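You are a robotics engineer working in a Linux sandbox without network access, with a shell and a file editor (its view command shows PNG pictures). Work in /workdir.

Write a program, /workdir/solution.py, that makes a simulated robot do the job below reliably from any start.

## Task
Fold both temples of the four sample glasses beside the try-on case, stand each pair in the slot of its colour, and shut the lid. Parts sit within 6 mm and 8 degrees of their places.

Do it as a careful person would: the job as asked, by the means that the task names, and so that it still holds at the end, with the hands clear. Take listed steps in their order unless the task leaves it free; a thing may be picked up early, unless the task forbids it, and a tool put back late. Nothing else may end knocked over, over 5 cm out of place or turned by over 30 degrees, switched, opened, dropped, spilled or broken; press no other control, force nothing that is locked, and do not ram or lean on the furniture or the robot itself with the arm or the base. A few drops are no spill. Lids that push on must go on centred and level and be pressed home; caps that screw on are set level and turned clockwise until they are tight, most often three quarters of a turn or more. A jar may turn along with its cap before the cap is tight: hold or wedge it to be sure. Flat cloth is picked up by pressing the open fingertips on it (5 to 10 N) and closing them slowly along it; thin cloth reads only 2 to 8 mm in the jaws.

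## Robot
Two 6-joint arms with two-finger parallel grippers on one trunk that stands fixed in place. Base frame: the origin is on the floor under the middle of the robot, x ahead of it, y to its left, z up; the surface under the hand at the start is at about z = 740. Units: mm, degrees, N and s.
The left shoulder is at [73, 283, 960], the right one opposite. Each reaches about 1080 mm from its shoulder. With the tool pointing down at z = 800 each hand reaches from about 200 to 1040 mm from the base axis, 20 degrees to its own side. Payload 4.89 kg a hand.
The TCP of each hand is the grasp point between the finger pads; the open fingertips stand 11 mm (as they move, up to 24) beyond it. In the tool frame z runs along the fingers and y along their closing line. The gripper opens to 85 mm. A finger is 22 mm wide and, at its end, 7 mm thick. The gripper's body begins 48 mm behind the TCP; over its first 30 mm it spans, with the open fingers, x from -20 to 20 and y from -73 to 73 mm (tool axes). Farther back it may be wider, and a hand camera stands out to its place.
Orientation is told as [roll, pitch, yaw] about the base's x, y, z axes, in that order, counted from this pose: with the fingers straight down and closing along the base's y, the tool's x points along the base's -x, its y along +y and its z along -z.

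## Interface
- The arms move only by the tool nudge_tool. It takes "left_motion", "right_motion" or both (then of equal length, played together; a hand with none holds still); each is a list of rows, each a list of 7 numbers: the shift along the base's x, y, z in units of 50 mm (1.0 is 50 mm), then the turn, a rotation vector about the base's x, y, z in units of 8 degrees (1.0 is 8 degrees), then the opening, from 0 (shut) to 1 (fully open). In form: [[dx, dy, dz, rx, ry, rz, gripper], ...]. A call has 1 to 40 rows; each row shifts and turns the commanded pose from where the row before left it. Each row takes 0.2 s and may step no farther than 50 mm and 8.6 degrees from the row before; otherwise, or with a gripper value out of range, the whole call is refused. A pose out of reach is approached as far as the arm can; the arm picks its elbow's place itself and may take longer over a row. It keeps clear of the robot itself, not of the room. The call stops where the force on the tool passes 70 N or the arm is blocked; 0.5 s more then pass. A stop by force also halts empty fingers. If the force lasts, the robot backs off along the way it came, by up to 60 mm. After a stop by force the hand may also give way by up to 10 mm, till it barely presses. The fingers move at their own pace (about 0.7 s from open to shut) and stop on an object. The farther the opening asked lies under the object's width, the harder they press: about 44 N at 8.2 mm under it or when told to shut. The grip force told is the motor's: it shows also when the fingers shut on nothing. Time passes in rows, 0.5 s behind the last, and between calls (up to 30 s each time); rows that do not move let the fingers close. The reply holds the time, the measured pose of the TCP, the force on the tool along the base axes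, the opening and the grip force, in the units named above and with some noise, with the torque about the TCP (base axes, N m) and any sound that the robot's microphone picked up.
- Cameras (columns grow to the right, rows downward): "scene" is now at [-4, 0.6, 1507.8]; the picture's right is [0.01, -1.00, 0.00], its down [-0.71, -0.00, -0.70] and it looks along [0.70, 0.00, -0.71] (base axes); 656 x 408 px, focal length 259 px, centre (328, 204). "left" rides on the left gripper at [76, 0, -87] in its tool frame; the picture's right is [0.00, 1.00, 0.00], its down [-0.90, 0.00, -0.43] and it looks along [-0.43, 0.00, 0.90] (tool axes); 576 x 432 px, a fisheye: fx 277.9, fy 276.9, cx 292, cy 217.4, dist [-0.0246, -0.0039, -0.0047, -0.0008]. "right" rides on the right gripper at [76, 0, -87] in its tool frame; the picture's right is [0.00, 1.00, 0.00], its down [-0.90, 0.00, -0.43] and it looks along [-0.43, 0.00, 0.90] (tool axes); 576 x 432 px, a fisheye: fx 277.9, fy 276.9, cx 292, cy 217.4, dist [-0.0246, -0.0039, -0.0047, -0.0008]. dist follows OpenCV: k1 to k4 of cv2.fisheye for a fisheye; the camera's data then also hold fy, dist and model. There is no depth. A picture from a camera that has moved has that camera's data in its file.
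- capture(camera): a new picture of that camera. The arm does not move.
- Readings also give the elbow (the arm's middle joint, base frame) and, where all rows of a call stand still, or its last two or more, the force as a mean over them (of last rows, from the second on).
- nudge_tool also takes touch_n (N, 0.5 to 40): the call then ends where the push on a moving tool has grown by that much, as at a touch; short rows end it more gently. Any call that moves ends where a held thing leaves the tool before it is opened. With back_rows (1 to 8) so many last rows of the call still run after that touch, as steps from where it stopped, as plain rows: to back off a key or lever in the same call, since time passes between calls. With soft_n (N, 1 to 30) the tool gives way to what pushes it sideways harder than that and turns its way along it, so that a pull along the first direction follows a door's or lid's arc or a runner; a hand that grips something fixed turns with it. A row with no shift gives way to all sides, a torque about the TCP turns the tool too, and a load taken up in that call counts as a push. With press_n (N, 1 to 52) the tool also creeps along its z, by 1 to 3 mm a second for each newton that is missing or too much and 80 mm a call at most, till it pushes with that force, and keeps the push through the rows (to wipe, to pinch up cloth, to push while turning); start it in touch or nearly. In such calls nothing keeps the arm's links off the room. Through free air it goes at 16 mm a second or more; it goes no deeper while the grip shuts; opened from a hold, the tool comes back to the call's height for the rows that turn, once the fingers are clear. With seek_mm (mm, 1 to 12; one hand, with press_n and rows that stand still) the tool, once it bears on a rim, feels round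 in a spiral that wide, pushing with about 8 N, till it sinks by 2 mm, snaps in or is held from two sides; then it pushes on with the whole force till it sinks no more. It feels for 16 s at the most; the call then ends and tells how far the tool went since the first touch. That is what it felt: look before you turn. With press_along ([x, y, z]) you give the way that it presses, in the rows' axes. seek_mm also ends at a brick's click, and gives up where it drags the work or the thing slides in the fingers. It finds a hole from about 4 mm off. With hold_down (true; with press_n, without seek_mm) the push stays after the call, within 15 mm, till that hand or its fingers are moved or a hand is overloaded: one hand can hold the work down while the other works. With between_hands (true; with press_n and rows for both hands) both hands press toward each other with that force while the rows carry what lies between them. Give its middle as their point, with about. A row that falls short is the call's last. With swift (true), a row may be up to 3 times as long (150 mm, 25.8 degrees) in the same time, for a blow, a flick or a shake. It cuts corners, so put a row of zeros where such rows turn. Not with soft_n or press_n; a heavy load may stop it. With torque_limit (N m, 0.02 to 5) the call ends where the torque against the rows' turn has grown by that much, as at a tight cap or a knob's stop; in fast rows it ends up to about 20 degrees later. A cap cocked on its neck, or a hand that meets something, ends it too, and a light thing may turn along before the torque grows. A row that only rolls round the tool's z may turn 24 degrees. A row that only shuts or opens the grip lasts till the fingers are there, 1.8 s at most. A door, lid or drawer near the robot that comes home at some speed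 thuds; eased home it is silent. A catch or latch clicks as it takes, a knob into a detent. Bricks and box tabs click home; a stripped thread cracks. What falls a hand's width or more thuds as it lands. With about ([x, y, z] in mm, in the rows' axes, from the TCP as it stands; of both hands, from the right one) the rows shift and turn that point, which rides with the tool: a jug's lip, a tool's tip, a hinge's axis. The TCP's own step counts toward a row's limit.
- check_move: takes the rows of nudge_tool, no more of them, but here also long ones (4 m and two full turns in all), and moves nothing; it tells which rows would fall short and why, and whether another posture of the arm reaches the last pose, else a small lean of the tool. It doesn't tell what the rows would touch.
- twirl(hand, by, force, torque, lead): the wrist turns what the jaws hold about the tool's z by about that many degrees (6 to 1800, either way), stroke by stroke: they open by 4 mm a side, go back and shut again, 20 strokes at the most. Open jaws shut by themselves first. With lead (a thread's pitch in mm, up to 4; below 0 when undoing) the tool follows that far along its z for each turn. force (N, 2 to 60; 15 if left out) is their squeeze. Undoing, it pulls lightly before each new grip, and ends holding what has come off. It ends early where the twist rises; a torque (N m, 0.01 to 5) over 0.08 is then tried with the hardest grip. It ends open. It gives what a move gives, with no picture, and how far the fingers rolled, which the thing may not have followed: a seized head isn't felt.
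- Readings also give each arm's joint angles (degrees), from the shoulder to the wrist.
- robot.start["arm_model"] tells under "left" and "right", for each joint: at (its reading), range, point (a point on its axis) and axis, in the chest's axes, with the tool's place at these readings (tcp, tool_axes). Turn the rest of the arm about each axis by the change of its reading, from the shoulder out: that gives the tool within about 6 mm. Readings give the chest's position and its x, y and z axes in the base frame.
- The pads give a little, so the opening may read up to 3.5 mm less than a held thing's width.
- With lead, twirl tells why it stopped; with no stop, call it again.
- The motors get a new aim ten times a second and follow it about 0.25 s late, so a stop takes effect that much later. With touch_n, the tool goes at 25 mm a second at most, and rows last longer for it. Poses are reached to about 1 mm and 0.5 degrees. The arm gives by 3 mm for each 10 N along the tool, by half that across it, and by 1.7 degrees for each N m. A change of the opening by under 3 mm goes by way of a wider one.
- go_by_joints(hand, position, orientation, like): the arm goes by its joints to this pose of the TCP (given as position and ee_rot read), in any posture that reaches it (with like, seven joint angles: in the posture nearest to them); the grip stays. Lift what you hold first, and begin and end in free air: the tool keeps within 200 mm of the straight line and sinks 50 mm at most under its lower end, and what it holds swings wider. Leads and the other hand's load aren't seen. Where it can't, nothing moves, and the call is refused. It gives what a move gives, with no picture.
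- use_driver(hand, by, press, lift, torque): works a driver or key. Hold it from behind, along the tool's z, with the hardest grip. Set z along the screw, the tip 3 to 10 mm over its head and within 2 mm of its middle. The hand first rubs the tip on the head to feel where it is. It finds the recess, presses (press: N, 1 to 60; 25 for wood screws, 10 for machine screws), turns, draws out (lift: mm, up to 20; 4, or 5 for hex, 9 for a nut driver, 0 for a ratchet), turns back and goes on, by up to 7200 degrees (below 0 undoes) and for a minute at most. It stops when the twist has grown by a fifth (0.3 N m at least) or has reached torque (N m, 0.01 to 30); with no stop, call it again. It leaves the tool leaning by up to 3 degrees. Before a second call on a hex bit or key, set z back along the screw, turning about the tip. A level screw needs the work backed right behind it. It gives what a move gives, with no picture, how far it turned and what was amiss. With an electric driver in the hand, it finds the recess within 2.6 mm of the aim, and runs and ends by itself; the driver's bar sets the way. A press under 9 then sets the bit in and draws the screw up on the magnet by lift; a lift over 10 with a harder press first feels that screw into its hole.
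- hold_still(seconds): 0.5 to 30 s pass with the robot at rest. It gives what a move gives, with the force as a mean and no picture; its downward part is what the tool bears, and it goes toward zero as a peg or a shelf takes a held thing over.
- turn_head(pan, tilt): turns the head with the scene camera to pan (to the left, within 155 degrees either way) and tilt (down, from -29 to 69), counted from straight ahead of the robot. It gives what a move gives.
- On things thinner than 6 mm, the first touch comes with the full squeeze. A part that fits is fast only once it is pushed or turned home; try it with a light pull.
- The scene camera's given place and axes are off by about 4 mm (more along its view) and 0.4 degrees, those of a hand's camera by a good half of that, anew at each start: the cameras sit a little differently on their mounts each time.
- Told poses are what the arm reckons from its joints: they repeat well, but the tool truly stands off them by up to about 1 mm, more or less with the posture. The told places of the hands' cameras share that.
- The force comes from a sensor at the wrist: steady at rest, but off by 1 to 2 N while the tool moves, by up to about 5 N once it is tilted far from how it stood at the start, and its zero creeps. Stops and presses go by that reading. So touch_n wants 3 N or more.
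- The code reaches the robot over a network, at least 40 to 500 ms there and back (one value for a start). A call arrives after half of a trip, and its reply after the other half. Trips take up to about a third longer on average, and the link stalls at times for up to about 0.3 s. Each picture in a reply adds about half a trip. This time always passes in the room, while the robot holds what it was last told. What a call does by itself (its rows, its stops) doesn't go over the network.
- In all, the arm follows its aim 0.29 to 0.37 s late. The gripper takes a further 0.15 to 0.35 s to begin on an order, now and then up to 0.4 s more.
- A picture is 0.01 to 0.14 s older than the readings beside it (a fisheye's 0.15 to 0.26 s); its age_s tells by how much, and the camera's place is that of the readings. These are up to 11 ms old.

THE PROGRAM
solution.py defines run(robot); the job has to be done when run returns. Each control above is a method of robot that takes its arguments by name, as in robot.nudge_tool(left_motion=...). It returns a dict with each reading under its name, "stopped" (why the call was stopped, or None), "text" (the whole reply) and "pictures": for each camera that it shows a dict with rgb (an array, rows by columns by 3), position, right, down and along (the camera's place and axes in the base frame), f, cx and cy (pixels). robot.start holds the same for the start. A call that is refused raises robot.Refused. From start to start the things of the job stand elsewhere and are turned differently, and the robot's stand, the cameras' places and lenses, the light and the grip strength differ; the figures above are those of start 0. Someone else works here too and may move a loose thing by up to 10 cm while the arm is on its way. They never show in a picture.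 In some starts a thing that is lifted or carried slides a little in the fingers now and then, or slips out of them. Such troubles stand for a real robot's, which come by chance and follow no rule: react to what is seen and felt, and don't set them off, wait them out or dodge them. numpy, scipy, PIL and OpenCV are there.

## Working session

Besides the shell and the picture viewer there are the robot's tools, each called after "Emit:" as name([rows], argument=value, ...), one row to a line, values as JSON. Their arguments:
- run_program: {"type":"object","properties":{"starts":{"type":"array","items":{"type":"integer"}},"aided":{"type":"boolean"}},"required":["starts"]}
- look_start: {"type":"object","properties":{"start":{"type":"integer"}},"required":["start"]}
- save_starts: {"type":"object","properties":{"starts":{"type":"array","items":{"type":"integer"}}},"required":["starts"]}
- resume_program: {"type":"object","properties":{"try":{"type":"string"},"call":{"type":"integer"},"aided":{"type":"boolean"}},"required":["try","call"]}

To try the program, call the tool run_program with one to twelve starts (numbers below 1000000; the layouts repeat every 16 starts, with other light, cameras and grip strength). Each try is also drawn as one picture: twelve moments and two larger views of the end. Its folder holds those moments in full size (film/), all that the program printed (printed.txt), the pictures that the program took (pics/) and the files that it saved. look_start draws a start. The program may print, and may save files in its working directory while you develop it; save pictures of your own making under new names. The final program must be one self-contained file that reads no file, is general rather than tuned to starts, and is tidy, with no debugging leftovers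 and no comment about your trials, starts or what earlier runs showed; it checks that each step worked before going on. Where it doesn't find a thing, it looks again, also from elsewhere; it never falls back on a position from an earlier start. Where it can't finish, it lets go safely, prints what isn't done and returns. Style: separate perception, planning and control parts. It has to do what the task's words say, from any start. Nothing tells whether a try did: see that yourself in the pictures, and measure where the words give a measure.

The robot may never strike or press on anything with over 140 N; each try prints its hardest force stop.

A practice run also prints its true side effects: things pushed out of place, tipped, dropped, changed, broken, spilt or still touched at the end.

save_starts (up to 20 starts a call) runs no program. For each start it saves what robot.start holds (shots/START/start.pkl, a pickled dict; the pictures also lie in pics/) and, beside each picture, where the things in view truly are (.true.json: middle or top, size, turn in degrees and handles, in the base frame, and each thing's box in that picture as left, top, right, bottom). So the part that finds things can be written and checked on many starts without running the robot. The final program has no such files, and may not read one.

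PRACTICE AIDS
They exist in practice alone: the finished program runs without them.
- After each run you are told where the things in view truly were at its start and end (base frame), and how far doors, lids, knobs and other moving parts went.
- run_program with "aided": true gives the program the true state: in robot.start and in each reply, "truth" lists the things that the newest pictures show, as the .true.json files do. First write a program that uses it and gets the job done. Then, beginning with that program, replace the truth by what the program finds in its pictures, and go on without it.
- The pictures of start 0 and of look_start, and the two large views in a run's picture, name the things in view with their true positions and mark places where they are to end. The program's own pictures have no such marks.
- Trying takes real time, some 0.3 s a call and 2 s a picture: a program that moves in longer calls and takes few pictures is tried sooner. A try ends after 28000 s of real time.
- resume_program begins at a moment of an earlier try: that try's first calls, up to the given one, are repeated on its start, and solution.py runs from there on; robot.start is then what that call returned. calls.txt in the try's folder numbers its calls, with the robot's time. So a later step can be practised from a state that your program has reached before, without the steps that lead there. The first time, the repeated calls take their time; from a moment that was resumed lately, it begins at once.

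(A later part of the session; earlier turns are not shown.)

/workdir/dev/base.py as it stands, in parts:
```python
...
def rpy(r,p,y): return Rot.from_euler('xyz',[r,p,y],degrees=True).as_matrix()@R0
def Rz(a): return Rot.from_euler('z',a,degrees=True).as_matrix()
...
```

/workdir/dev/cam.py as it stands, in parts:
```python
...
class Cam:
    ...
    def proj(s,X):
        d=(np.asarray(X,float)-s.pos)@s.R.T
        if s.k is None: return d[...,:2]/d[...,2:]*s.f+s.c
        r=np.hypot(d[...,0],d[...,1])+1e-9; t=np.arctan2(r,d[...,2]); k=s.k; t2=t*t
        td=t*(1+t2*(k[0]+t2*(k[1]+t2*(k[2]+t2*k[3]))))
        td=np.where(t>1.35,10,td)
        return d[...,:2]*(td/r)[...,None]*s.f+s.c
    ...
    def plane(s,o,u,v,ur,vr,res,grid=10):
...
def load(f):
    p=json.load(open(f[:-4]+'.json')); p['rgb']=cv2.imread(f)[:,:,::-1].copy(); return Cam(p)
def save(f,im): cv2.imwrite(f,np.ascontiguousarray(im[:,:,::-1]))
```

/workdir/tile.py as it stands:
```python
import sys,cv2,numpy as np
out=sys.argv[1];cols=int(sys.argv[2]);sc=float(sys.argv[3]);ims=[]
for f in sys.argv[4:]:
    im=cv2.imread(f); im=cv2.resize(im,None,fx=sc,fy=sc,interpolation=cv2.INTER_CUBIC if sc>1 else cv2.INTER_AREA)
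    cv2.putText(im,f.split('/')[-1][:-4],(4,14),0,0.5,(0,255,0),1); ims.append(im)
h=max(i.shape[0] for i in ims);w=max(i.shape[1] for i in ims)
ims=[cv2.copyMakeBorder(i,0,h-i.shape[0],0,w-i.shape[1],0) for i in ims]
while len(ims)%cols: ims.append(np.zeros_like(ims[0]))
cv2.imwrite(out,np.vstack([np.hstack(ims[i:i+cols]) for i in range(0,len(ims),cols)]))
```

Emit:
run_program(starts=[0,2,3,4,5,6,7,8], aided=true)

```text
start 0: the program ran to its end; ended at 28 s after 18 calls; force stops 0; side effects: none; picture: runs/007_start0/film.png
truly, at the start (base frame, mm): try-on case middle [791.0, 64.0, 753.0], turned -79.0 degrees; sample glasses middle [876.0, -120.0, 758.0], turned 166.0 degrees; sample glasses middle [686.0, 278.0, 758.0], turned 19.0 degrees; sample glasses middle [655.0, -142.0, 758.0], turned 142.0 degrees; sample glasses middle [888.0, 237.0, 758.0], turned 7.0 degrees; yellow left temple middle [597.0, 322.0, 747.0], turned to 0.0 degrees (shut 0.0, open 89.0); yellow right temple middle [729.0, 369.0, 747.0], turned to 0.0 degrees (shut 0.0, open 89.0); thumb nut middle [627.0, 485.0, 747.0], turned -90.0 degrees; teal right temple middle [555.0, -155.0, 747.0], turned to 0.0 degrees (shut 0.0, open 89.0); teal left temple middle [665.0, -242.0, 747.0], turned to 0.0 degrees (shut 0.0, open 89.0); purple left temple middle [810.0, 300.0, 747.0], turned to 0.0 degrees (shut 0.0, open 89.0); telescope bridge middle [664.0, 565.0, 753.0], turned -90.0 degrees; eye shade middle [797.0, 500.0, 747.0], turned -90.0 degrees; edging block middle [613.0, -400.0, 756.0], turned -90.0 degrees; edging block middle [658.0, -400.0, 756.0], turned -90.0 degrees; red right temple middle [790.0, -172.0, 747.0], turned to 0.0 degrees (shut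 0.0, open 89.0)
truly, at the end (base frame, mm): try-on case middle [791.0, 64.0, 753.0], turned -79.0 degrees; sample glasses middle [876.0, -120.0, 758.0], turned 166.0 degrees; sample glasses middle [686.0, 278.0, 758.0], turned 19.0 degrees; sample glasses middle [655.0, -142.0, 758.0], turned 142.0 degrees; sample glasses middle [888.0, 237.0, 758.0], turned 7.0 degrees; teal right temple middle [555.0, -155.0, 747.0], turned to 0.0 degrees (shut 0.0, open 89.0); yellow left temple middle [597.0, 322.0, 747.0], turned to 0.0 degrees (shut 0.0, open 89.0); teal left temple middle [665.0, -242.0, 747.0], turned to 0.0 degrees (shut 0.0, open 89.0); thumb nut middle [627.0, 485.0, 747.0], turned -90.0 degrees; edging block middle [613.0, -400.0, 756.0], turned -90.0 degrees; yellow right temple middle [729.0, 369.0, 747.0], turned to 0.0 degrees (shut 0.0, open 89.0); edging block middle [658.0, -400.0, 756.0], turned -90.0 degrees; tinted blank middle [628.0, -477.0, 764.0], turned -55.0 degrees; red right temple middle [790.0, -172.0, 747.0], turned to 0.0 degrees (shut 0.0, open 89.0); job ticket middle [745.0, -412.0, 773.0], turned -90.0 degrees; telescope bridge middle [664.0, 565.0, 753.0], turned -90.0 degrees
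truly, parts that move: yellow left temple turns from 0 (shut) to 89 (open) degrees: 0 at the start, 0 to 0 on the way, 0 at the end; yellow right temple turns from 0 (shut) to 89 (open) degrees: 0 at the start, 0 to 0 on the way, 0 at the end; teal right temple turns from 0 (shut) to 89 (open) degrees: 0 at the start, 0 to 0 on the way, 0 at the end; teal left temple turns from 0 (shut) to 89 (open) degrees: 0 at the start, 0 to 0 on the way, 0 at the end; purple left temple turns from 0 (shut) to 89 (open) degrees: 0 at the start, 0 to 0 on the way, 0 at the end; red right temple turns from 0 (shut) to 89 (open) degrees: 0 at the start, 0 to 0 on the way, 0 at the end; try-on case lid turns from 0 (shut) to 112 (open) degrees: 112 at the start, 112 to 112 on the way, 112 at the end; purple right temple turns from 0 (shut) to 89 (open) degrees: 0 at the start, 0 to 0 on the way, 0 at the end

start 2: the program ran to its end; ended at 26 s after 18 calls; force stops 0; side effects: none; picture: runs/007_start2/film.png
truly, at the start (base frame, mm): try-on case middle [763.0, -143.0, 753.0], turned -109.0 degrees; sample glasses middle [829.0, -340.0, 758.0], turned -177.0 degrees; sample glasses middle [655.0, 5.0, 758.0], turned -1.0 degrees; sample glasses middle [649.0, -337.0, 758.0], turned 171.0 degrees; sample glasses middle [799.0, 90.0, 758.0], turned -20.0 degrees; edging block middle [613.0, -550.0, 756.0], turned -90.0 degrees; edging block middle [658.0, -550.0, 756.0], turned -90.0 degrees; edging block middle [703.0, -550.0, 756.0], turned -90.0 degrees; job ticket middle [745.0, -562.0, 773.0], turned -90.0 degrees; teal left temple middle [707.0, -419.0, 747.0], turned to 0.0 degrees (shut 0.0, open 89.0); teal right temple middle [569.0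, -397.0, 747.0], turned to 0.0 degrees (shut 0.0, open 89.0); tinted blank middle [628.0, -627.0, 764.0], turned -55.0 degrees; red right temple middle [763.0, -416.0, 747.0], turned to 0.0 degrees (shut 0.0, open 89.0); tinted blank middle [713.0, -627.0, 764.0], turned -115.0 degrees; blank board middle [723.0, -593.0, 750.0], turned -90.0 degrees; job ticket middle [815.0, -562.0, 773.0], turned -90.0 degrees
truly, at the end (base frame, mm): try-on case middle [763.0, -143.0, 753.0], turned -109.0 degrees; sample glasses middle [829.0, -340.0, 758.0], turned -177.0 degrees; sample glasses middle [655.0, 5.0, 758.0], turned -1.0 degrees; sample glasses middle [649.0, -337.0, 758.0], turned 171.0 degrees; sample glasses middle [799.0, 90.0, 758.0], turned -20.0 degrees; teal right temple middle [569.0, -397.0, 747.0], turned to 0.0 degrees (shut 0.0, open 89.0); yellow left temple middle [586.0, 77.0, 747.0], turned to -0.0 degrees (shut 0.0, open 89.0); edging block middle [613.0, -550.0, 756.0], turned -90.0 degrees; edging block middle [658.0, -550.0, 756.0], turned -90.0 degrees; teal left temple middle [707.0, -419.0, 747.0], turned to 0.0 degrees (shut 0.0, open 89.0); tinted blank middle [628.0, -627.0, 764.0], turned -55.0 degrees; edging block middle [703.0, -550.0, 756.0], turned -90.0 degrees; yellow right temple middle [726.0, 75.0, 747.0], turned to -0.0 degrees (shut 0.0, open 89.0); thumb nut middle [627.0, 335.0, 747.0], turned -90.0 degrees; job ticket middle [745.0, -562.0, 773.0], turned -90.0 degrees; purple left temple middle [758.0, 181.0, 747.0], turned to 0.0 degrees (shut 0.0, open 89.0)
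truly, parts that move: teal left temple turns from 0 (shut) to 89 (open) degrees: 0 at the start, 0 to 0 on the way, 0 at the end; teal right temple turns from 0 (shut) to 89 (open) degrees: 0 at the start, 0 to 0 on the way, 0 at the end; red right temple turns from 0 (shut) to 89 (open) degrees: 0 at the start, 0 to 0 on the way, 0 at the end; yellow right temple turns from 0 (shut) to 89 (open) degrees: -0 at the start, -0 to -0 on the way, -0 at the end; purple left temple turns from 0 (shut) to 89 (open) degrees: 0 at the start, 0 to 0 on the way, 0 at the end; purple right temple turns from 0 (shut) to 89 (open) degrees: 0 at the start, 0 to 0 on the way, 0 at the end; yellow left temple turns from 0 (shut) to 89 (open) degrees: -0 at the start, -0 to -0 on the way, -0 at the end; try-on case lid turns from 0 (shut) to 112 (open) degrees: 112 at the start, 112 to 112 on the way, 112 at the end

start 3: the program ran to its end; ended at 26 s after 18 calls; force stops 0; side effects: none; picture: runs/007_start3/film.png
truly, at the start (base frame, mm): try-on case middle [819.0, -22.0, 753.0], turned -110.0 degrees; sample glasses middle [892.0, -204.0, 758.0], turned 174.0 degrees; sample glasses middle [699.0, 168.0, 758.0], turned 22.0 degrees; sample glasses middle [718.0, -281.0, 758.0], turned 147.0 degrees; sample glasses middle [918.0, 167.0, 758.0], turned -5.0 degrees; teal right temple middle [620.0, -303.0, 747.0], turned to 0.0 degrees (shut 0.0, open 89.0); teal left temple middle [738.0, -379.0, 747.0], turned to 0.0 degrees (shut 0.0, open 89.0); edging block middle [663.0, -500.0, 756.0], turned -90.0 degrees; edging block middle [708.0, -500.0, 756.0], turned -90.0 degrees; red right temple middle [815.0, -268.0, 747.0], turned to 0.0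 degrees (shut 0.0, open 89.0); edging block middle [753.0, -500.0, 756.0], turned -90.0 degrees; yellow left temple middle [607.0, 208.0, 747.0], turned to 0.0 degrees (shut 0.0, open 89.0); job ticket middle [795.0, -512.0, 773.0], turned -90.0 degrees; tinted blank middle [678.0, -577.0, 764.0], turned -55.0 degrees; blank board middle [773.0, -543.0, 750.0], turned -90.0 degrees; tinted blank middle [763.0, -577.0, 764.0], turned -115.0 degrees
truly, at the end (base frame, mm): try-on case middle [819.0, -22.0, 753.0], turned -110.0 degrees; sample glasses middle [892.0, -204.0, 758.0], turned 174.0 degrees; sample glasses middle [699.0, 168.0, 758.0], turned 22.0 degrees; sample glasses middle [718.0, -281.0, 758.0], turned 147.0 degrees; sample glasses middle [918.0, 167.0, 758.0], turned -5.0 degrees; teal right temple middle [620.0, -303.0, 747.0], turned to 0.0 degrees (shut 0.0, open 89.0); yellow left temple middle [607.0, 208.0, 747.0], turned to 0.0 degrees (shut 0.0, open 89.0); thumb nut middle [677.0, 385.0, 747.0], turned -90.0 degrees; yellow right temple middle [737.0, 261.0, 747.0], turned to 0.0 degrees (shut 0.0, open 89.0); teal left temple middle [738.0, -379.0, 747.0], turned to 0.0 degrees (shut 0.0, open 89.0); edging block middle [663.0, -500.0, 756.0], turned -90.0 degrees; edging block middle [708.0, -500.0, 756.0], turned -90.0 degrees; red right temple middle [815.0, -268.0, 747.0], turned to 0.0 degrees (shut 0.0, open 89.0); edging block middle [753.0, -500.0, 756.0], turned -90.0 degrees; telescope bridge middle [714.0, 465.0, 753.0], turned -90.0 degrees; tinted blank middle [678.0, -577.0, 764.0], turned -55.0 degrees
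truly, parts that move: teal right temple turns from 0 (shut) to 89 (open) degrees: 0 at the start, 0 to 0 on the way, 0 at the end; teal left temple turns from 0 (shut) to 89 (open) degrees: 0 at the start, 0 to 0 on the way, 0 at the end; red right temple turns from 0 (shut) to 89 (open) degrees: 0 at the start, 0 to 0 on the way, 0 at the end; yellow left temple turns from 0 (shut) to 89 (open) degrees: 0 at the start, 0 to 0 on the way, 0 at the end; yellow right temple turns from 0 (shut) to 89 (open) degrees: 0 at the start, 0 to 0 on the way, 0 at the end; purple left temple turns from 0 (shut) to 89 (open) degrees: 0 at the start, 0 to 0 on the way, 0 at the end; purple right temple turns from 0 (shut) to 89 (open) degrees: 0 at the start, 0 to 0 on the way, 0 at the end; try-on case lid turns from 0 (shut) to 112 (open) degrees: 112 at the start, 112 to 112 on the way, 112 at the end

start 4: the program ran to its end; ended at 26 s after 18 calls; force stops 0; side effects: none; picture: runs/007_start4/film.png
truly, at the start (base frame, mm): try-on case middle [607.0, -76.0, 753.0], turned -88.0 degrees; sample glasses middle [840.0, -143.0, 758.0], turned 149.0 degrees; sample glasses middle [551.0, 120.0, 758.0], turned -16.0 degrees; sample glasses middle [597.0, -258.0, 758.0], turned 158.0 degrees; sample glasses middle [809.0, 12.0, 758.0], turned -50.0 degrees; yellow right temple middle [638.0, 169.0, 747.0], turned to 0.0 degrees (shut 0.0, open 89.0); teal left temple middle [635.0, -351.0, 747.0], turned to 0.0 degrees (shut 0.0, open 89.0); job ticket middle [715.0, -512.0, 773.0], turned -90.0 degrees; yellow left temple middle [503.0, 208.0, 747.0], turned to 0.0 degrees (shut 0.0, open 89.0); job ticket middle [750.0, -512.0, 773.0],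 turned -90.0 degrees; job ticket middle [645.0, -512.0, 773.0], turned -90.0 degrees; try-on case lid middle [750.0, -72.0, 842.0], turned to 112.0 degrees (shut 0.0, open 112.0); red right temple middle [744.0, -169.0, 747.0], turned to 0.0 degrees (shut 0.0, open 89.0); red left temple middle [864.0, -240.0, 747.0], turned to 0.0 degrees (shut 0.0, open 89.0); edging block middle [603.0, -500.0, 756.0], turned -90.0 degrees; purple left temple middle [818.0, 112.0, 747.0], turned to -0.0 degrees (shut 0.0, open 89.0)
truly, at the end (base frame, mm): try-on case middle [607.0, -76.0, 753.0], turned -88.0 degrees; sample glasses middle [840.0, -143.0, 758.0], turned 149.0 degrees; sample glasses middle [551.0, 120.0, 758.0], turned -16.0 degrees; sample glasses middle [597.0, -258.0, 758.0], turned 158.0 degrees; sample glasses middle [809.0, 12.0, 758.0], turned -50.0 degrees; yellow left temple middle [503.0, 208.0, 747.0], turned to 0.0 degrees (shut 0.0, open 89.0); teal right temple middle [505.0, -298.0, 747.0], turned to 0.0 degrees (shut 0.0, open 89.0); teal left temple middle [635.0, -351.0, 747.0], turned to 0.0 degrees (shut 0.0, open 89.0); yellow right temple middle [638.0, 169.0, 747.0], turned to 0.0 degrees (shut 0.0, open 89.0); edging block middle [513.0, -500.0, 756.0], turned -90.0 degrees; edging block middle [558.0, -500.0, 756.0], turned -90.0 degrees; edging block middle [603.0, -500.0, 756.0], turned -90.0 degrees; job ticket middle [645.0, -512.0, 773.0], turned -90.0 degrees; thumb nut middle [527.0, 385.0, 747.0], turned -90.0 degrees; tinted blank middle [528.0, -577.0, 764.0], turned -55.0 degrees; blank board middle [623.0, -543.0, 750.0], turned -90.0 degrees
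truly, parts that move: yellow right temple turns from 0 (shut) to 89 (open) degrees: 0 at the start, 0 to 0 on the way, 0 at the end; teal left temple turns from 0 (shut) to 89 (open) degrees: 0 at the start, 0 to 0 on the way, 0 at the end; yellow left temple turns from 0 (shut) to 89 (open) degrees: 0 at the start, 0 to 0 on the way, 0 at the end; try-on case lid turns from 0 (shut) to 112 (open) degrees: 112 at the start, 112 to 112 on the way, 112 at the end; red right temple turns from 0 (shut) to 89 (open) degrees: 0 at the start, 0 to 0 on the way, 0 at the end; red left temple turns from 0 (shut) to 89 (open) degrees: 0 at the start, 0 to 0 on the way, 0 at the end; purple left temple turns from 0 (shut) to 89 (open) degrees: -0 at the start, -0 to -0 on the way, -0 at the end; teal right temple turns from 0 (shut) to 89 (open) degrees: 0 at the start, 0 to 0 on the way, 0 at the end

start 5: the program ran to its end; ended at 30 s after 18 calls; force stops 0; side effects: none; picture: runs/007_start5/film.png
truly, at the start (base frame, mm): try-on case middle [669.0, -33.0, 753.0], turned -43.0 degrees; sample glasses middle [741.0, -225.0, 758.0], turned 175.0 degrees; sample glasses middle [551.0, 172.0, 758.0], turned 5.0 degrees; sample glasses middle [552.0, -210.0, 758.0], turned 178.0 degrees; sample glasses middle [773.0, 178.0, 758.0], turned 3.0 degrees; teal left temple middle [619.0, -284.0, 747.0], turned to 0.0 degrees (shut 0.0, open 89.0); red right temple middle [665.0, -290.0, 747.0], turned to 0.0 degrees (shut 0.0, open 89.0); try-on case lid middle [766.0, 71.0, 842.0], turned to 112.0 degrees (shut 0.0, open 112.0); yellow left temple middle [475.0, 237.0, 747.0], turned to -0.0 degrees (shut 0.0, open 89.0); yellow right temple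 middle [615.0, 249.0, 747.0], turned to -0.0 degrees (shut 0.0, open 89.0); teal right temple middle [479.0, -279.0, 747.0], turned to 0.0 degrees (shut 0.0, open 89.0); purple left temple middle [700.0, 246.0, 747.0], turned to 0.0 degrees (shut 0.0, open 89.0); job ticket middle [645.0, -462.0, 773.0], turned -90.0 degrees; edging block middle [603.0, -450.0, 756.0], turned -90.0 degrees; red left temple middle [805.0, -302.0, 747.0], turned to 0.0 degrees (shut 0.0, open 89.0); edging block middle [558.0, -450.0, 756.0], turned -90.0 degrees
truly, at the end (base frame, mm): try-on case middle [669.0, -33.0, 753.0], turned -43.0 degrees; sample glasses middle [741.0, -225.0, 758.0], turned 175.0 degrees; sample glasses middle [551.0, 172.0, 758.0], turned 5.0 degrees; sample glasses middle [552.0, -210.0, 758.0], turned 178.0 degrees; sample glasses middle [773.0, 178.0, 758.0], turned 3.0 degrees; yellow left temple middle [475.0, 237.0, 747.0], turned to -0.0 degrees (shut 0.0, open 89.0); teal right temple middle [479.0, -279.0, 747.0], turned to 0.0 degrees (shut 0.0, open 89.0); yellow right temple middle [615.0, 249.0, 747.0], turned to -0.0 degrees (shut 0.0, open 89.0); teal left temple middle [619.0, -284.0, 747.0], turned to 0.0 degrees (shut 0.0, open 89.0); edging block middle [513.0, -450.0, 756.0], turned -90.0 degrees; edging block middle [558.0, -450.0, 756.0], turned -90.0 degrees; edging block middle [603.0, -450.0, 756.0], turned -90.0 degrees; red right temple middle [665.0, -290.0, 747.0], turned to 0.0 degrees (shut 0.0, open 89.0); job ticket middle [645.0, -462.0, 773.0], turned -90.0 degrees; purple left temple middle [700.0, 246.0, 747.0], turned to 0.0 degrees (shut 0.0, open 89.0); thumb nut middle [527.0, 435.0, 747.0], turned -90.0 degrees
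truly, parts that move: teal left temple turns from 0 (shut) to 89 (open) degrees: 0 at the start, 0 to 0 on the way, 0 at the end; red right temple turns from 0 (shut) to 89 (open) degrees: 0 at the start, 0 to 0 on the way, 0 at the end; try-on case lid turns from 0 (shut) to 112 (open) degrees: 112 at the start, 112 to 112 on the way, 112 at the end; yellow left temple turns from 0 (shut) to 89 (open) degrees: -0 at the start, -0 to -0 on the way, -0 at the end; yellow right temple turns from 0 (shut) to 89 (open) degrees: -0 at the start, -0 to -0 on the way, -0 at the end; teal right temple turns from 0 (shut) to 89 (open) degrees: 0 at the start, 0 to 0 on the way, 0 at the end; purple left temple turns from 0 (shut) to 89 (open) degrees: 0 at the start, 0 to 0 on the way, 0 at the end; red left temple turns from 0 (shut) to 89 (open) degrees: 0 at the start, 0 to 0 on the way, 0 at the end

start 6: the program ran to its end; ended at 24 s after 18 calls; force stops 0; side effects: none; picture: runs/007_start6/film.png
truly, at the start (base frame, mm): try-on case middle [689.0, 33.0, 753.0], turned -107.0 degrees; sample glasses middle [829.0, -121.0, 758.0], turned 174.0 degrees; sample glasses middle [609.0, 194.0, 758.0], turned -7.0 degrees; sample glasses middle [620.0, -158.0, 758.0], turned 163.0 degrees; sample glasses middle [898.0, 134.0, 758.0], turned 34.0 degrees; teal right temple middle [532.0, -207.0, 747.0], turned to 0.0 degrees (shut 0.0, open 89.0); yellow right temple middle [687.0, 256.0, 747.0], turned to 0.0 degrees (shut 0.0, open 89.0); teal left temple middle [666.0, -247.0, 747.0], turned to 0.0 degrees (shut 0.0, open 89.0); yellow left temple middle [548.0, 274.0, 747.0], turned to 0.0 degrees (shut 0.0, open 89.0); eye shade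 middle [747.0, 450.0, 747.0], turned -90.0 degrees; thumb nut middle [577.0, 435.0, 747.0], turned -90.0 degrees; purple left temple middle [800.0, 154.0, 747.0], turned to 0.0 degrees (shut 0.0, open 89.0); telescope bridge middle [614.0, 515.0, 753.0], turned -90.0 degrees; red right temple middle [752.0, -185.0, 747.0], turned to 0.0 degrees (shut 0.0, open 89.0); eyepiece middle [752.0, 525.0, 756.0], turned -90.0 degrees; edging block middle [563.0, -450.0, 756.0], turned -90.0 degrees
truly, at the end (base frame, mm): try-on case middle [689.0, 33.0, 753.0], turned -107.0 degrees; sample glasses middle [829.0, -121.0, 758.0], turned 174.0 degrees; sample glasses middle [609.0, 194.0, 758.0], turned -7.0 degrees; sample glasses middle [620.0, -158.0, 758.0], turned 163.0 degrees; sample glasses middle [898.0, 134.0, 758.0], turned 34.0 degrees; teal right temple middle [532.0, -207.0, 747.0], turned to 0.0 degrees (shut 0.0, open 89.0); yellow left temple middle [548.0, 274.0, 747.0], turned to 0.0 degrees (shut 0.0, open 89.0); thumb nut middle [577.0, 435.0, 747.0], turned -90.0 degrees; teal left temple middle [666.0, -247.0, 747.0], turned to 0.0 degrees (shut 0.0, open 89.0); yellow right temple middle [687.0, 256.0, 747.0], turned to 0.0 degrees (shut 0.0, open 89.0); edging block middle [563.0, -450.0, 756.0], turned -90.0 degrees; edging block middle [608.0, -450.0, 756.0], turned -90.0 degrees; telescope bridge middle [614.0, 515.0, 753.0], turned -90.0 degrees; edging block middle [653.0, -450.0, 756.0], turned -90.0 degrees; red right temple middle [752.0, -185.0, 747.0], turned to 0.0 degrees (shut 0.0, open 89.0); job ticket middle [695.0, -462.0, 773.0], turned -90.0 degrees
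truly, parts that move: teal right temple turns from 0 (shut) to 89 (open) degrees: 0 at the start, 0 to 0 on the way, 0 at the end; yellow right temple turns from 0 (shut) to 89 (open) degrees: 0 at the start, 0 to 0 on the way, 0 at the end; teal left temple turns from 0 (shut) to 89 (open) degrees: 0 at the start, 0 to 0 on the way, 0 at the end; yellow left temple turns from 0 (shut) to 89 (open) degrees: 0 at the start, 0 to 0 on the way, 0 at the end; purple left temple turns from 0 (shut) to 89 (open) degrees: 0 at the start, 0 to 0 on the way, 0 at the end; red right temple turns from 0 (shut) to 89 (open) degrees: 0 at the start, 0 to 0 on the way, 0 at the end; try-on case lid turns from 0 (shut) to 112 (open) degrees: 112 at the start, 112 to 112 on the way, 112 at the end; purple right temple turns from 0 (shut) to 89 (open) degrees: 0 at the start, 0 to 0 on the way, 0 at the end

start 7: the program ran to its end; ended at 31 s after 18 calls; force stops 0; side effects: none; picture: runs/007_start7/film.png
truly, at the start (base frame, mm): try-on case middle [694.0, -10.0, 753.0], turned -93.0 degrees; sample glasses middle [907.0, -95.0, 758.0], turned 157.0 degrees; sample glasses middle [626.0, 168.0, 758.0], turned -1.0 degrees; sample glasses middle [681.0, -231.0, 758.0], turned -130.0 degrees; sample glasses middle [900.0, 155.0, 758.0], turned -8.0 degrees; teal right temple middle [691.0, -330.0, 747.0], turned to -0.0 degrees (shut 0.0, open 89.0); yellow left temple middle [557.0, 241.0, 747.0], turned to 0.0 degrees (shut 0.0, open 89.0); edging block middle [608.0, -450.0, 756.0], turned -90.0 degrees; edging block middle [563.0, -450.0, 756.0], turned -90.0 degrees; job ticket middle [695.0, -462.0, 773.0], turned -90.0 degrees; edging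 block middle [653.0, -450.0, 756.0], turned -90.0 degrees; thumb nut middle [577.0, 435.0, 747.0], turned -90.0 degrees; yellow right temple middle [697.0, 238.0, 747.0], turned to 0.0 degrees (shut 0.0, open 89.0); job ticket middle [765.0, -462.0, 773.0], turned -90.0 degrees; tinted blank middle [578.0, -527.0, 764.0], turned -55.0 degrees; blank board middle [673.0, -493.0, 750.0], turned -90.0 degrees
truly, at the end (base frame, mm): try-on case middle [694.0, -10.0, 753.0], turned -93.0 degrees; sample glasses middle [907.0, -95.0, 758.0], turned 157.0 degrees; sample glasses middle [626.0, 168.0, 758.0], turned -1.0 degrees; sample glasses middle [681.0, -231.0, 758.0], turned -130.0 degrees; sample glasses middle [900.0, 155.0, 758.0], turned -8.0 degrees; yellow left temple middle [557.0, 241.0, 747.0], turned to 0.0 degrees (shut 0.0, open 89.0); edging block middle [563.0, -450.0, 756.0], turned -90.0 degrees; edging block middle [608.0, -450.0, 756.0], turned -90.0 degrees; thumb nut middle [577.0, 435.0, 747.0], turned -90.0 degrees; teal right temple middle [691.0, -330.0, 747.0], turned to -0.0 degrees (shut 0.0, open 89.0); yellow right temple middle [697.0, 238.0, 747.0], turned to 0.0 degrees (shut 0.0, open 89.0); edging block middle [653.0, -450.0, 756.0], turned -90.0 degrees; job ticket middle [695.0, -462.0, 773.0], turned -90.0 degrees; tinted blank middle [578.0, -527.0, 764.0], turned -55.0 degrees; blank board middle [673.0, -493.0, 750.0], turned -90.0 degrees; tinted blank middle [663.0, -527.0, 764.0], turned -115.0 degrees
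truly, parts that move: teal right temple turns from 0 (shut) to 89 (open) degrees: -0 at the start, -0 to -0 on the way, -0 at the end; yellow left temple turns from 0 (shut) to 89 (open) degrees: 0 at the start, 0 to 0 on the way, 0 at the end; yellow right temple turns from 0 (shut) to 89 (open) degrees: 0 at the start, 0 to 0 on the way, 0 at the end; purple left temple turns from 0 (shut) to 89 (open) degrees: 0 at the start, 0 to 0 on the way, 0 at the end; try-on case lid turns from 0 (shut) to 112 (open) degrees: 112 at the start, 112 to 112 on the way, 112 at the end; purple right temple turns from 0 (shut) to 89 (open) degrees: 0 at the start, 0 to 0 on the way, 0 at the end; red right temple turns from 0 (shut) to 89 (open) degrees: 0 at the start, 0 to 0 on the way, 0 at the end; teal left temple turns from 0 (shut) to 89 (open) degrees: -0 at the start, -0 to -0 on the way, -0 at the end

start 8: the program ran to its end; ended at 31 s after 18 calls; force stops 0; side effects: none; picture: runs/007_start8/film.png
truly, at the start (base frame, mm): try-on case middle [670.0, 56.0, 753.0], turned -63.0 degrees; sample glasses middle [846.0, -125.0, 758.0], turned 170.0 degrees; sample glasses middle [578.0, 261.0, 758.0], turned 33.0 degrees; sample glasses middle [688.0, -183.0, 758.0], turned 174.0 degrees; sample glasses middle [731.0, 281.0, 758.0], turned 9.0 degrees; teal right temple middle [611.0, -246.0, 747.0], turned to 0.1 degrees (shut 0.0, open 89.0); teal left temple middle [750.0, -262.0, 747.0], turned to -0.0 degrees (shut 0.0, open 89.0); red right temple middle [765.0, -183.0, 747.0], turned to 0.4 degrees (shut 0.0, open 89.0); job ticket middle [645.0, -412.0, 773.0], turned -90.0 degrees; edging block middle [603.0, -400.0, 756.0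], turned -90.0 degrees; job ticket middle [715.0, -412.0, 773.0], turned -90.0 degrees; edging block middle [558.0, -400.0, 756.0], turned -90.0 degrees; yellow left temple middle [481.0, 283.0, 747.0], turned to 0.0 degrees (shut 0.0, open 89.0); job ticket middle [750.0, -412.0, 773.0], turned -90.0 degrees; yellow right temple middle [598.0, 359.0, 747.0], turned to 0.0 degrees (shut 0.0, open 89.0); edging block middle [513.0, -400.0, 756.0], turned -90.0 degrees
truly, at the end (base frame, mm): try-on case middle [670.0, 56.0, 753.0], turned -63.0 degrees; sample glasses middle [846.0, -125.0, 758.0], turned 170.0 degrees; sample glasses middle [578.0, 261.0, 758.0], turned 33.0 degrees; sample glasses middle [688.0, -183.0, 758.0], turned 174.0 degrees; sample glasses middle [731.0, 281.0, 758.0], turned 9.0 degrees; yellow left temple middle [481.0, 283.0, 747.0], turned to 0.0 degrees (shut 0.0, open 89.0); yellow right temple middle [598.0, 359.0, 747.0], turned to 0.0 degrees (shut 0.0, open 89.0); teal right temple middle [611.0, -246.0, 747.0], turned to 0.1 degrees (shut 0.0, open 89.0); purple left temple middle [651.0, 340.0, 747.0], turned to 0.0 degrees (shut 0.0, open 89.0); thumb nut middle [527.0, 485.0, 747.0], turned -90.0 degrees; edging block middle [513.0, -400.0, 756.0], turned -90.0 degrees; edging block middle [558.0, -400.0, 756.0], turned -90.0 degrees; edging block middle [603.0, -400.0, 756.0], turned -90.0 degrees; job ticket middle [645.0, -412.0, 773.0], turned -90.0 degrees; teal left temple middle [750.0, -262.0, 747.0], turned to -0.0 degrees (shut 0.0, open 89.0); telescope bridge middle [564.0, 565.0, 753.0], turned -90.0 degrees
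truly, parts that move: teal right temple turns from 0 (shut) to 89 (open) degrees: 0.1 at the start, 0.1 to 0.1 on the way, 0.1 at the end; teal left temple turns from 0 (shut) to 89 (open) degrees: -0 at the start, -0 to -0 on the way, -0 at the end; red right temple turns from 0 (shut) to 89 (open) degrees: 0.4 at the start, 0.4 to 0.4 on the way, 0.4 at the end; yellow left temple turns from 0 (shut) to 89 (open) degrees: 0 at the start, 0 to 0 on the way, 0 at the end; yellow right temple turns from 0 (shut) to 89 (open) degrees: 0 at the start, 0 to 0 on the way, 0 at the end; purple left temple turns from 0 (shut) to 89 (open) degrees: 0 at the start, 0 to 0 on the way, 0 at the end; try-on case lid turns from 0 (shut) to 112 (open) degrees: 112 at the start, 112 to 112 on the way, 112 at the end; purple right temple turns from 0 (shut) to 89 (open) degrees: 0 at the start, 0 to 0 on the way, 0 at the end
```

```bash
cd /workdir
python3 tile.py pics/a.png 4 0.8 $(for s in 0 4 8 6; do ls runs/007_start$s/pics/*.png | tail -n +4 | sed -n '1p;2p;5p;6p'; done)
```

```text
(no output)
```

View /workdir/pics/a.png

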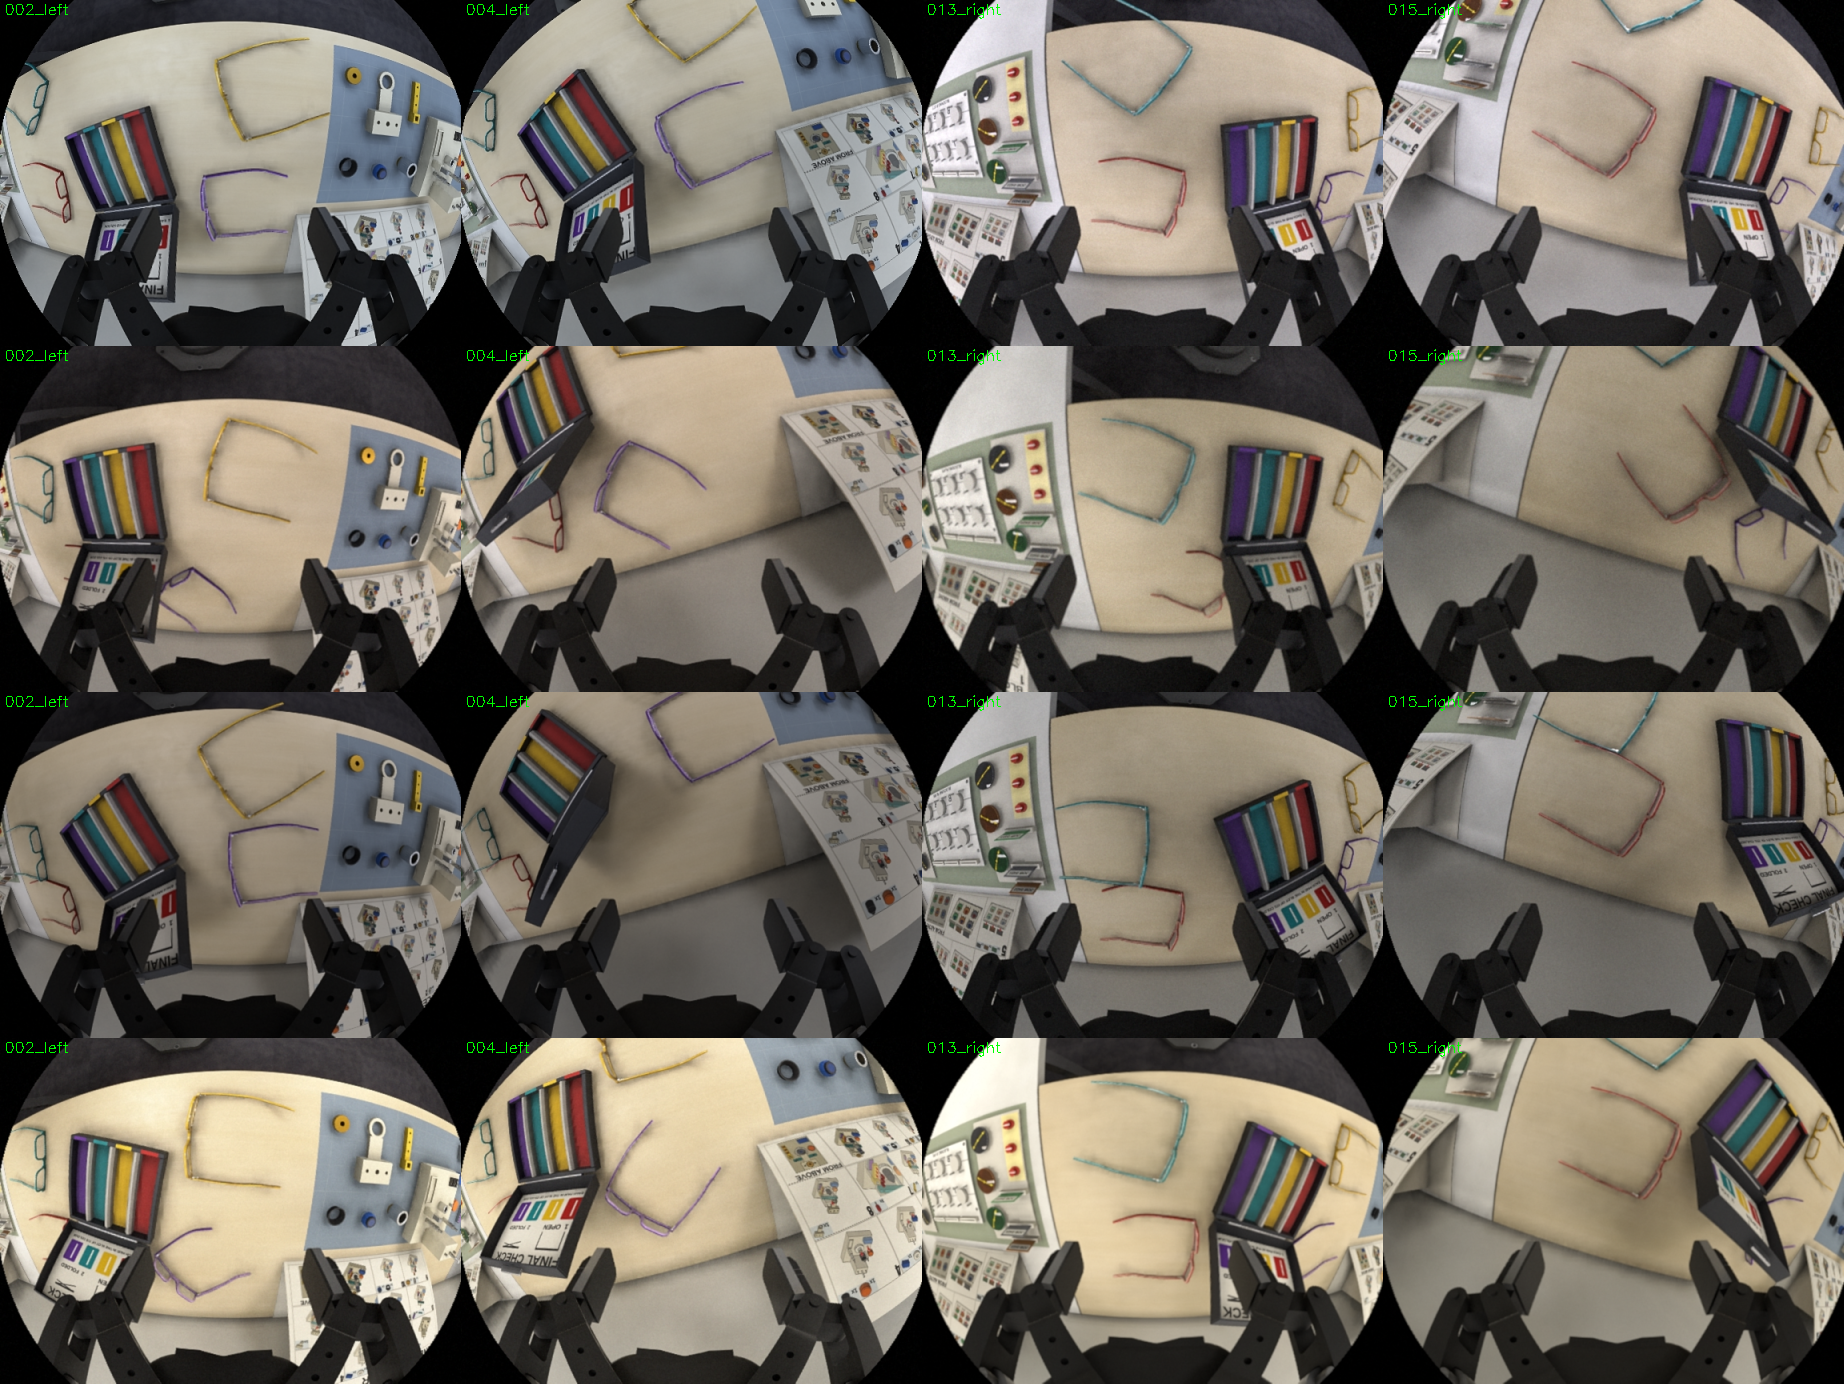

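```bash
cd /workdir; cat > t4.py <<'E'
import sys,glob; sys.path.insert(0,'dev')
from cam import *; from base import *
d='runs/007_start4/pics/'
ims=[load(d+f+'.png').plane([0,0,740],[0,-1,0],[1,0,0],(-480,560),(420,1100),1.3,grid=50) for f in ['004_left','002_left','015_right','013_right']]
save('pics/a.png',np.vstack([np.hstack(ims[:2]),np.hstack(ims[2:])]))
# colour samples
rim=np.array([[x,-5.5+(abs(x)-12)*.13,34.5] for x in list(range(-52,-22,3))+list(range(24,54,3))]+[[s*72.5,y,4] for s in(1,-1) for y in range(20,100,6)])
for s in (0,2,3,4,5,6,7,8):
  for f in sorted(glob.glob(f'runs/007_start{s}/cap00[3478]*.pkl')):
    r=pickle.load(open(f,'rb')); n=f.split('_')[-1][:-4]; c=Cam(r['pictures'][n]); T=r['truth']
    cs=[t for t in T if t['name']=='try-on case'][0]
    def smp(X):
        uv=c.proj(X); ok=(uv[:,0]>0)&(uv[:,0]<575)&(uv[:,1]>0)&(uv[:,1]<260); uv=uv[ok].round().astype(int); return np.median(c.rgb[uv[:,1],uv[:,0]],0).astype(int).tolist() if ok.any() else None
    if f[-12-len(n)+4:].count('003')+f.count('cap007')+f.count('cap003'):
        g=min([t for t in T if 'glasses' in t['name']],key=lambda t:np.linalg.norm(np.array(t['centre'])-c.pos)); o=np.array([*g['centre'][:2],740]);G=Rz(g['yaw'])
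        print(s,n,'rim',smp(rim[:20]@G.T+o),'temple',smp(rim[20:]@G.T+o),'table',smp(np.array([[x,y,0] for x in(-40,-20,0) for y in(40,60,80)])@G.T+o),end=' ')
    else:
        o=np.array([*cs['centre'][:2],740]);K=Rz(cs['yaw']+90)
        print('slots',[smp(np.array([[u,v,4] for u in range(-50,0,8)])@K.T+o) for v in (72,24,-24,-72)])
E
python3 t4.py | tr -d ' '
```

```text
0leftrim[177,151,60]temple[130,109,45]table[167,163,146]slots[[83,27,30],[138,117,38],[37,95,107],[65,45,106]]
0rightrim[77,131,141]temple[95,120,118]table[208,193,172]slots[[99,32,35],[122,96,30],[36,84,93],[74,48,111]]
2leftrim[158,143,116]temple[193,154,68]table[231,211,176]slots[[118,41,40],[177,140,42],[48,107,110],[82,54,112]]
2rightrim[59,100,96]temple[78,79,66]table[183,156,125]slots[[116,37,34],[146,107,28],[40,85,83],[77,47,93]]
3leftrim[199,159,54]temple[115,85,30]table[189,169,136]slots[[104,35,34],[161,127,35],[42,93,93],[73,47,96]]
3rightrim[100,132,128]temple[62,69,63]table[166,151,126]slots[[102,35,34],[134,103,30],[33,78,81],[58,37,81]]
4leftrim[125,110,86]temple[107,91,70]table[186,166,141]slots[[94,30,30],[163,124,40],[42,96,101],[75,48,104]]
4rightrim[160,146,121]temple[61,79,72]table[190,176,149]slots[[85,25,26],[108,84,24],[27,67,71],[62,40,89]]
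5leftrim[177,143,81]temple[165,137,82]table[222,199,161]slots[[162,53,51],[222,171,49],[58,127,129],[111,69,144]]
5rightrim[151,164,151]temple[93,108,98]table[223,205,172]slots[[131,42,41],[146,115,31],[31,80,82],[70,45,99]]
6leftrim[132,119,93]temple[103,81,31]table[204,186,149]slots[[113,39,36],[167,134,38],[46,101,101],[75,50,101]]
6rightrim[110,138,124]temple[115,148,136]table[225,205,165]slots[[131,45,41],[168,132,36],[47,106,105],[87,57,114]]
7leftrim[126,109,90]temple[93,69,30]table[188,166,135]slots[[95,31,30],[151,115,36],[42,92,95],[70,44,92]]
7rightrim[151,172,167]temple[76,78,72]table[199,171,141]slots[[88,27,25],[115,85,22],[31,72,74],[66,39,86]]
8leftrim[102,86,59]temple[73,55,24]table[142,130,112]slots[[65,19,19],[112,87,23],[27,69,75],[51,31,75]]
8rightrim[107,133,132]temple[50,68,61]table[163,151,129]slots[[81,25,26],[93,75,18],[22,61,65],[54,34,80]]
```

View /workdir/pics/a.png

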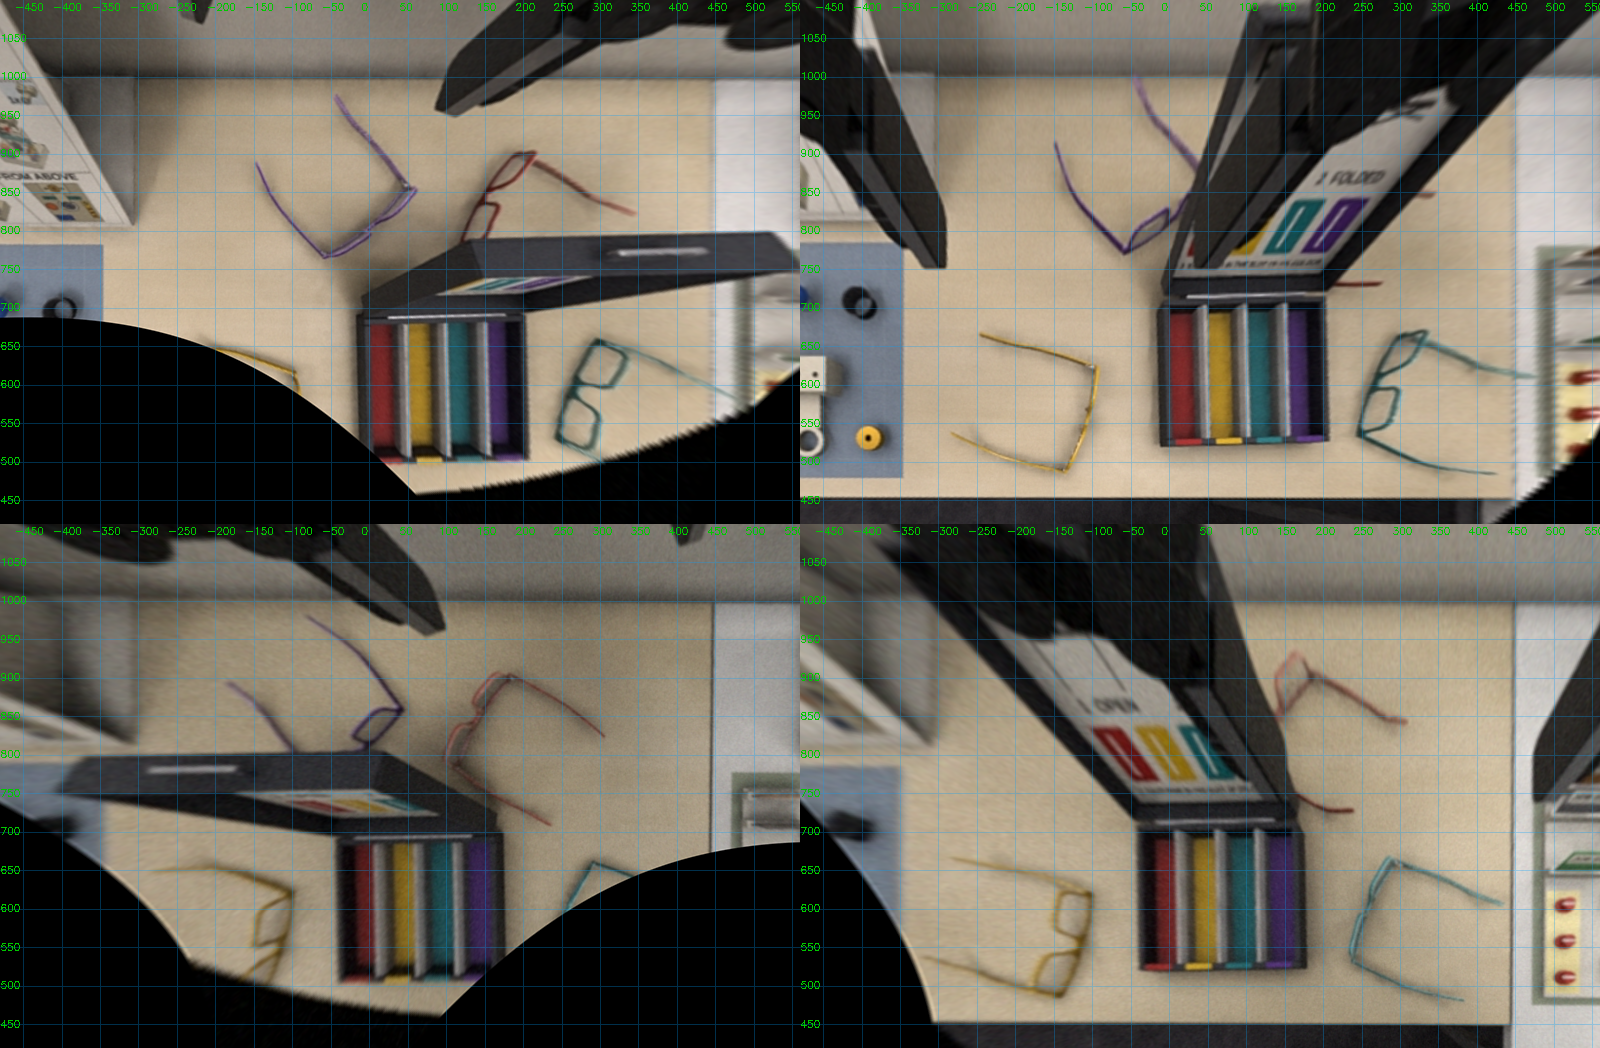

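```bash
cd /workdir
cat > t5.py <<'E'
import sys,glob; sys.path.insert(0,'dev')
from cam import *; from base import *
out=[]
for s in range(8):
    st=pickle.load(open(f'shots/{s}/start.pkl','rb'))
    row=[]
    for h in('left','right'):
        c=Cam(st['pictures'][h]); p=np.array(st[h+'_position']);R=rpy(*st[h+'_ee_rot']); w=st[h+'_opening']/2
        if s<2: print(((c.pos-p)@R).round(2),(c.R@R).round(4).tolist())
        for sg in(-1,1):
            uv=c.proj(p+R@np.array([11,sg*w,11.])); x0,y0=int(uv[0]-30+sg*8),int(uv[1]-12); k=4
            im=cv2.resize((255*(c.rgb[y0:y0+60,x0:x0+60]/255)**.6).astype(np.uint8),None,fx=k,fy=k,interpolation=cv2.INTER_CUBIC)
            for x in(11,-11):
              for y in (w,w+7):
                for z in (11,-26):
                    q=(c.proj(p+R@np.array([x,sg*y,z]))-[x0,y0]+.5)*k-.5; cv2.circle(im,tuple(q.round().astype(int)),2,(255,0,0),-1)
            row.append(im)
    out.append(np.hstack(row))
save('pics/a.png',np.hstack([np.vstack(out[:4]),np.vstack(out[4:])]))
E
python3 t5.py
```

```text
[ 76.35   0.22 -87.53] [[0.0002, 1.0, 0.0016], [-0.9031, 0.0008, -0.4295], [-0.4295, -0.0014, 0.903]]
[ 75.35   1.3  -86.83] [[0.0009, 1.0, 0.0004], [-0.9032, 0.0011, -0.4293], [-0.4293, 0.0, 0.9032]]
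[ 75.7   0.7 -87.2] [[-0.0006, 1.0, -0.0002], [-0.9032, -0.0007, -0.4293], [-0.4293, -0.0001, 0.9032]]
[ 74.45  -0.1  -87.03] [[-0.0002, 1.0, 0.0001], [-0.9033, -0.0003, -0.4288], [-0.4288, -0.0001, 0.9033]]
```

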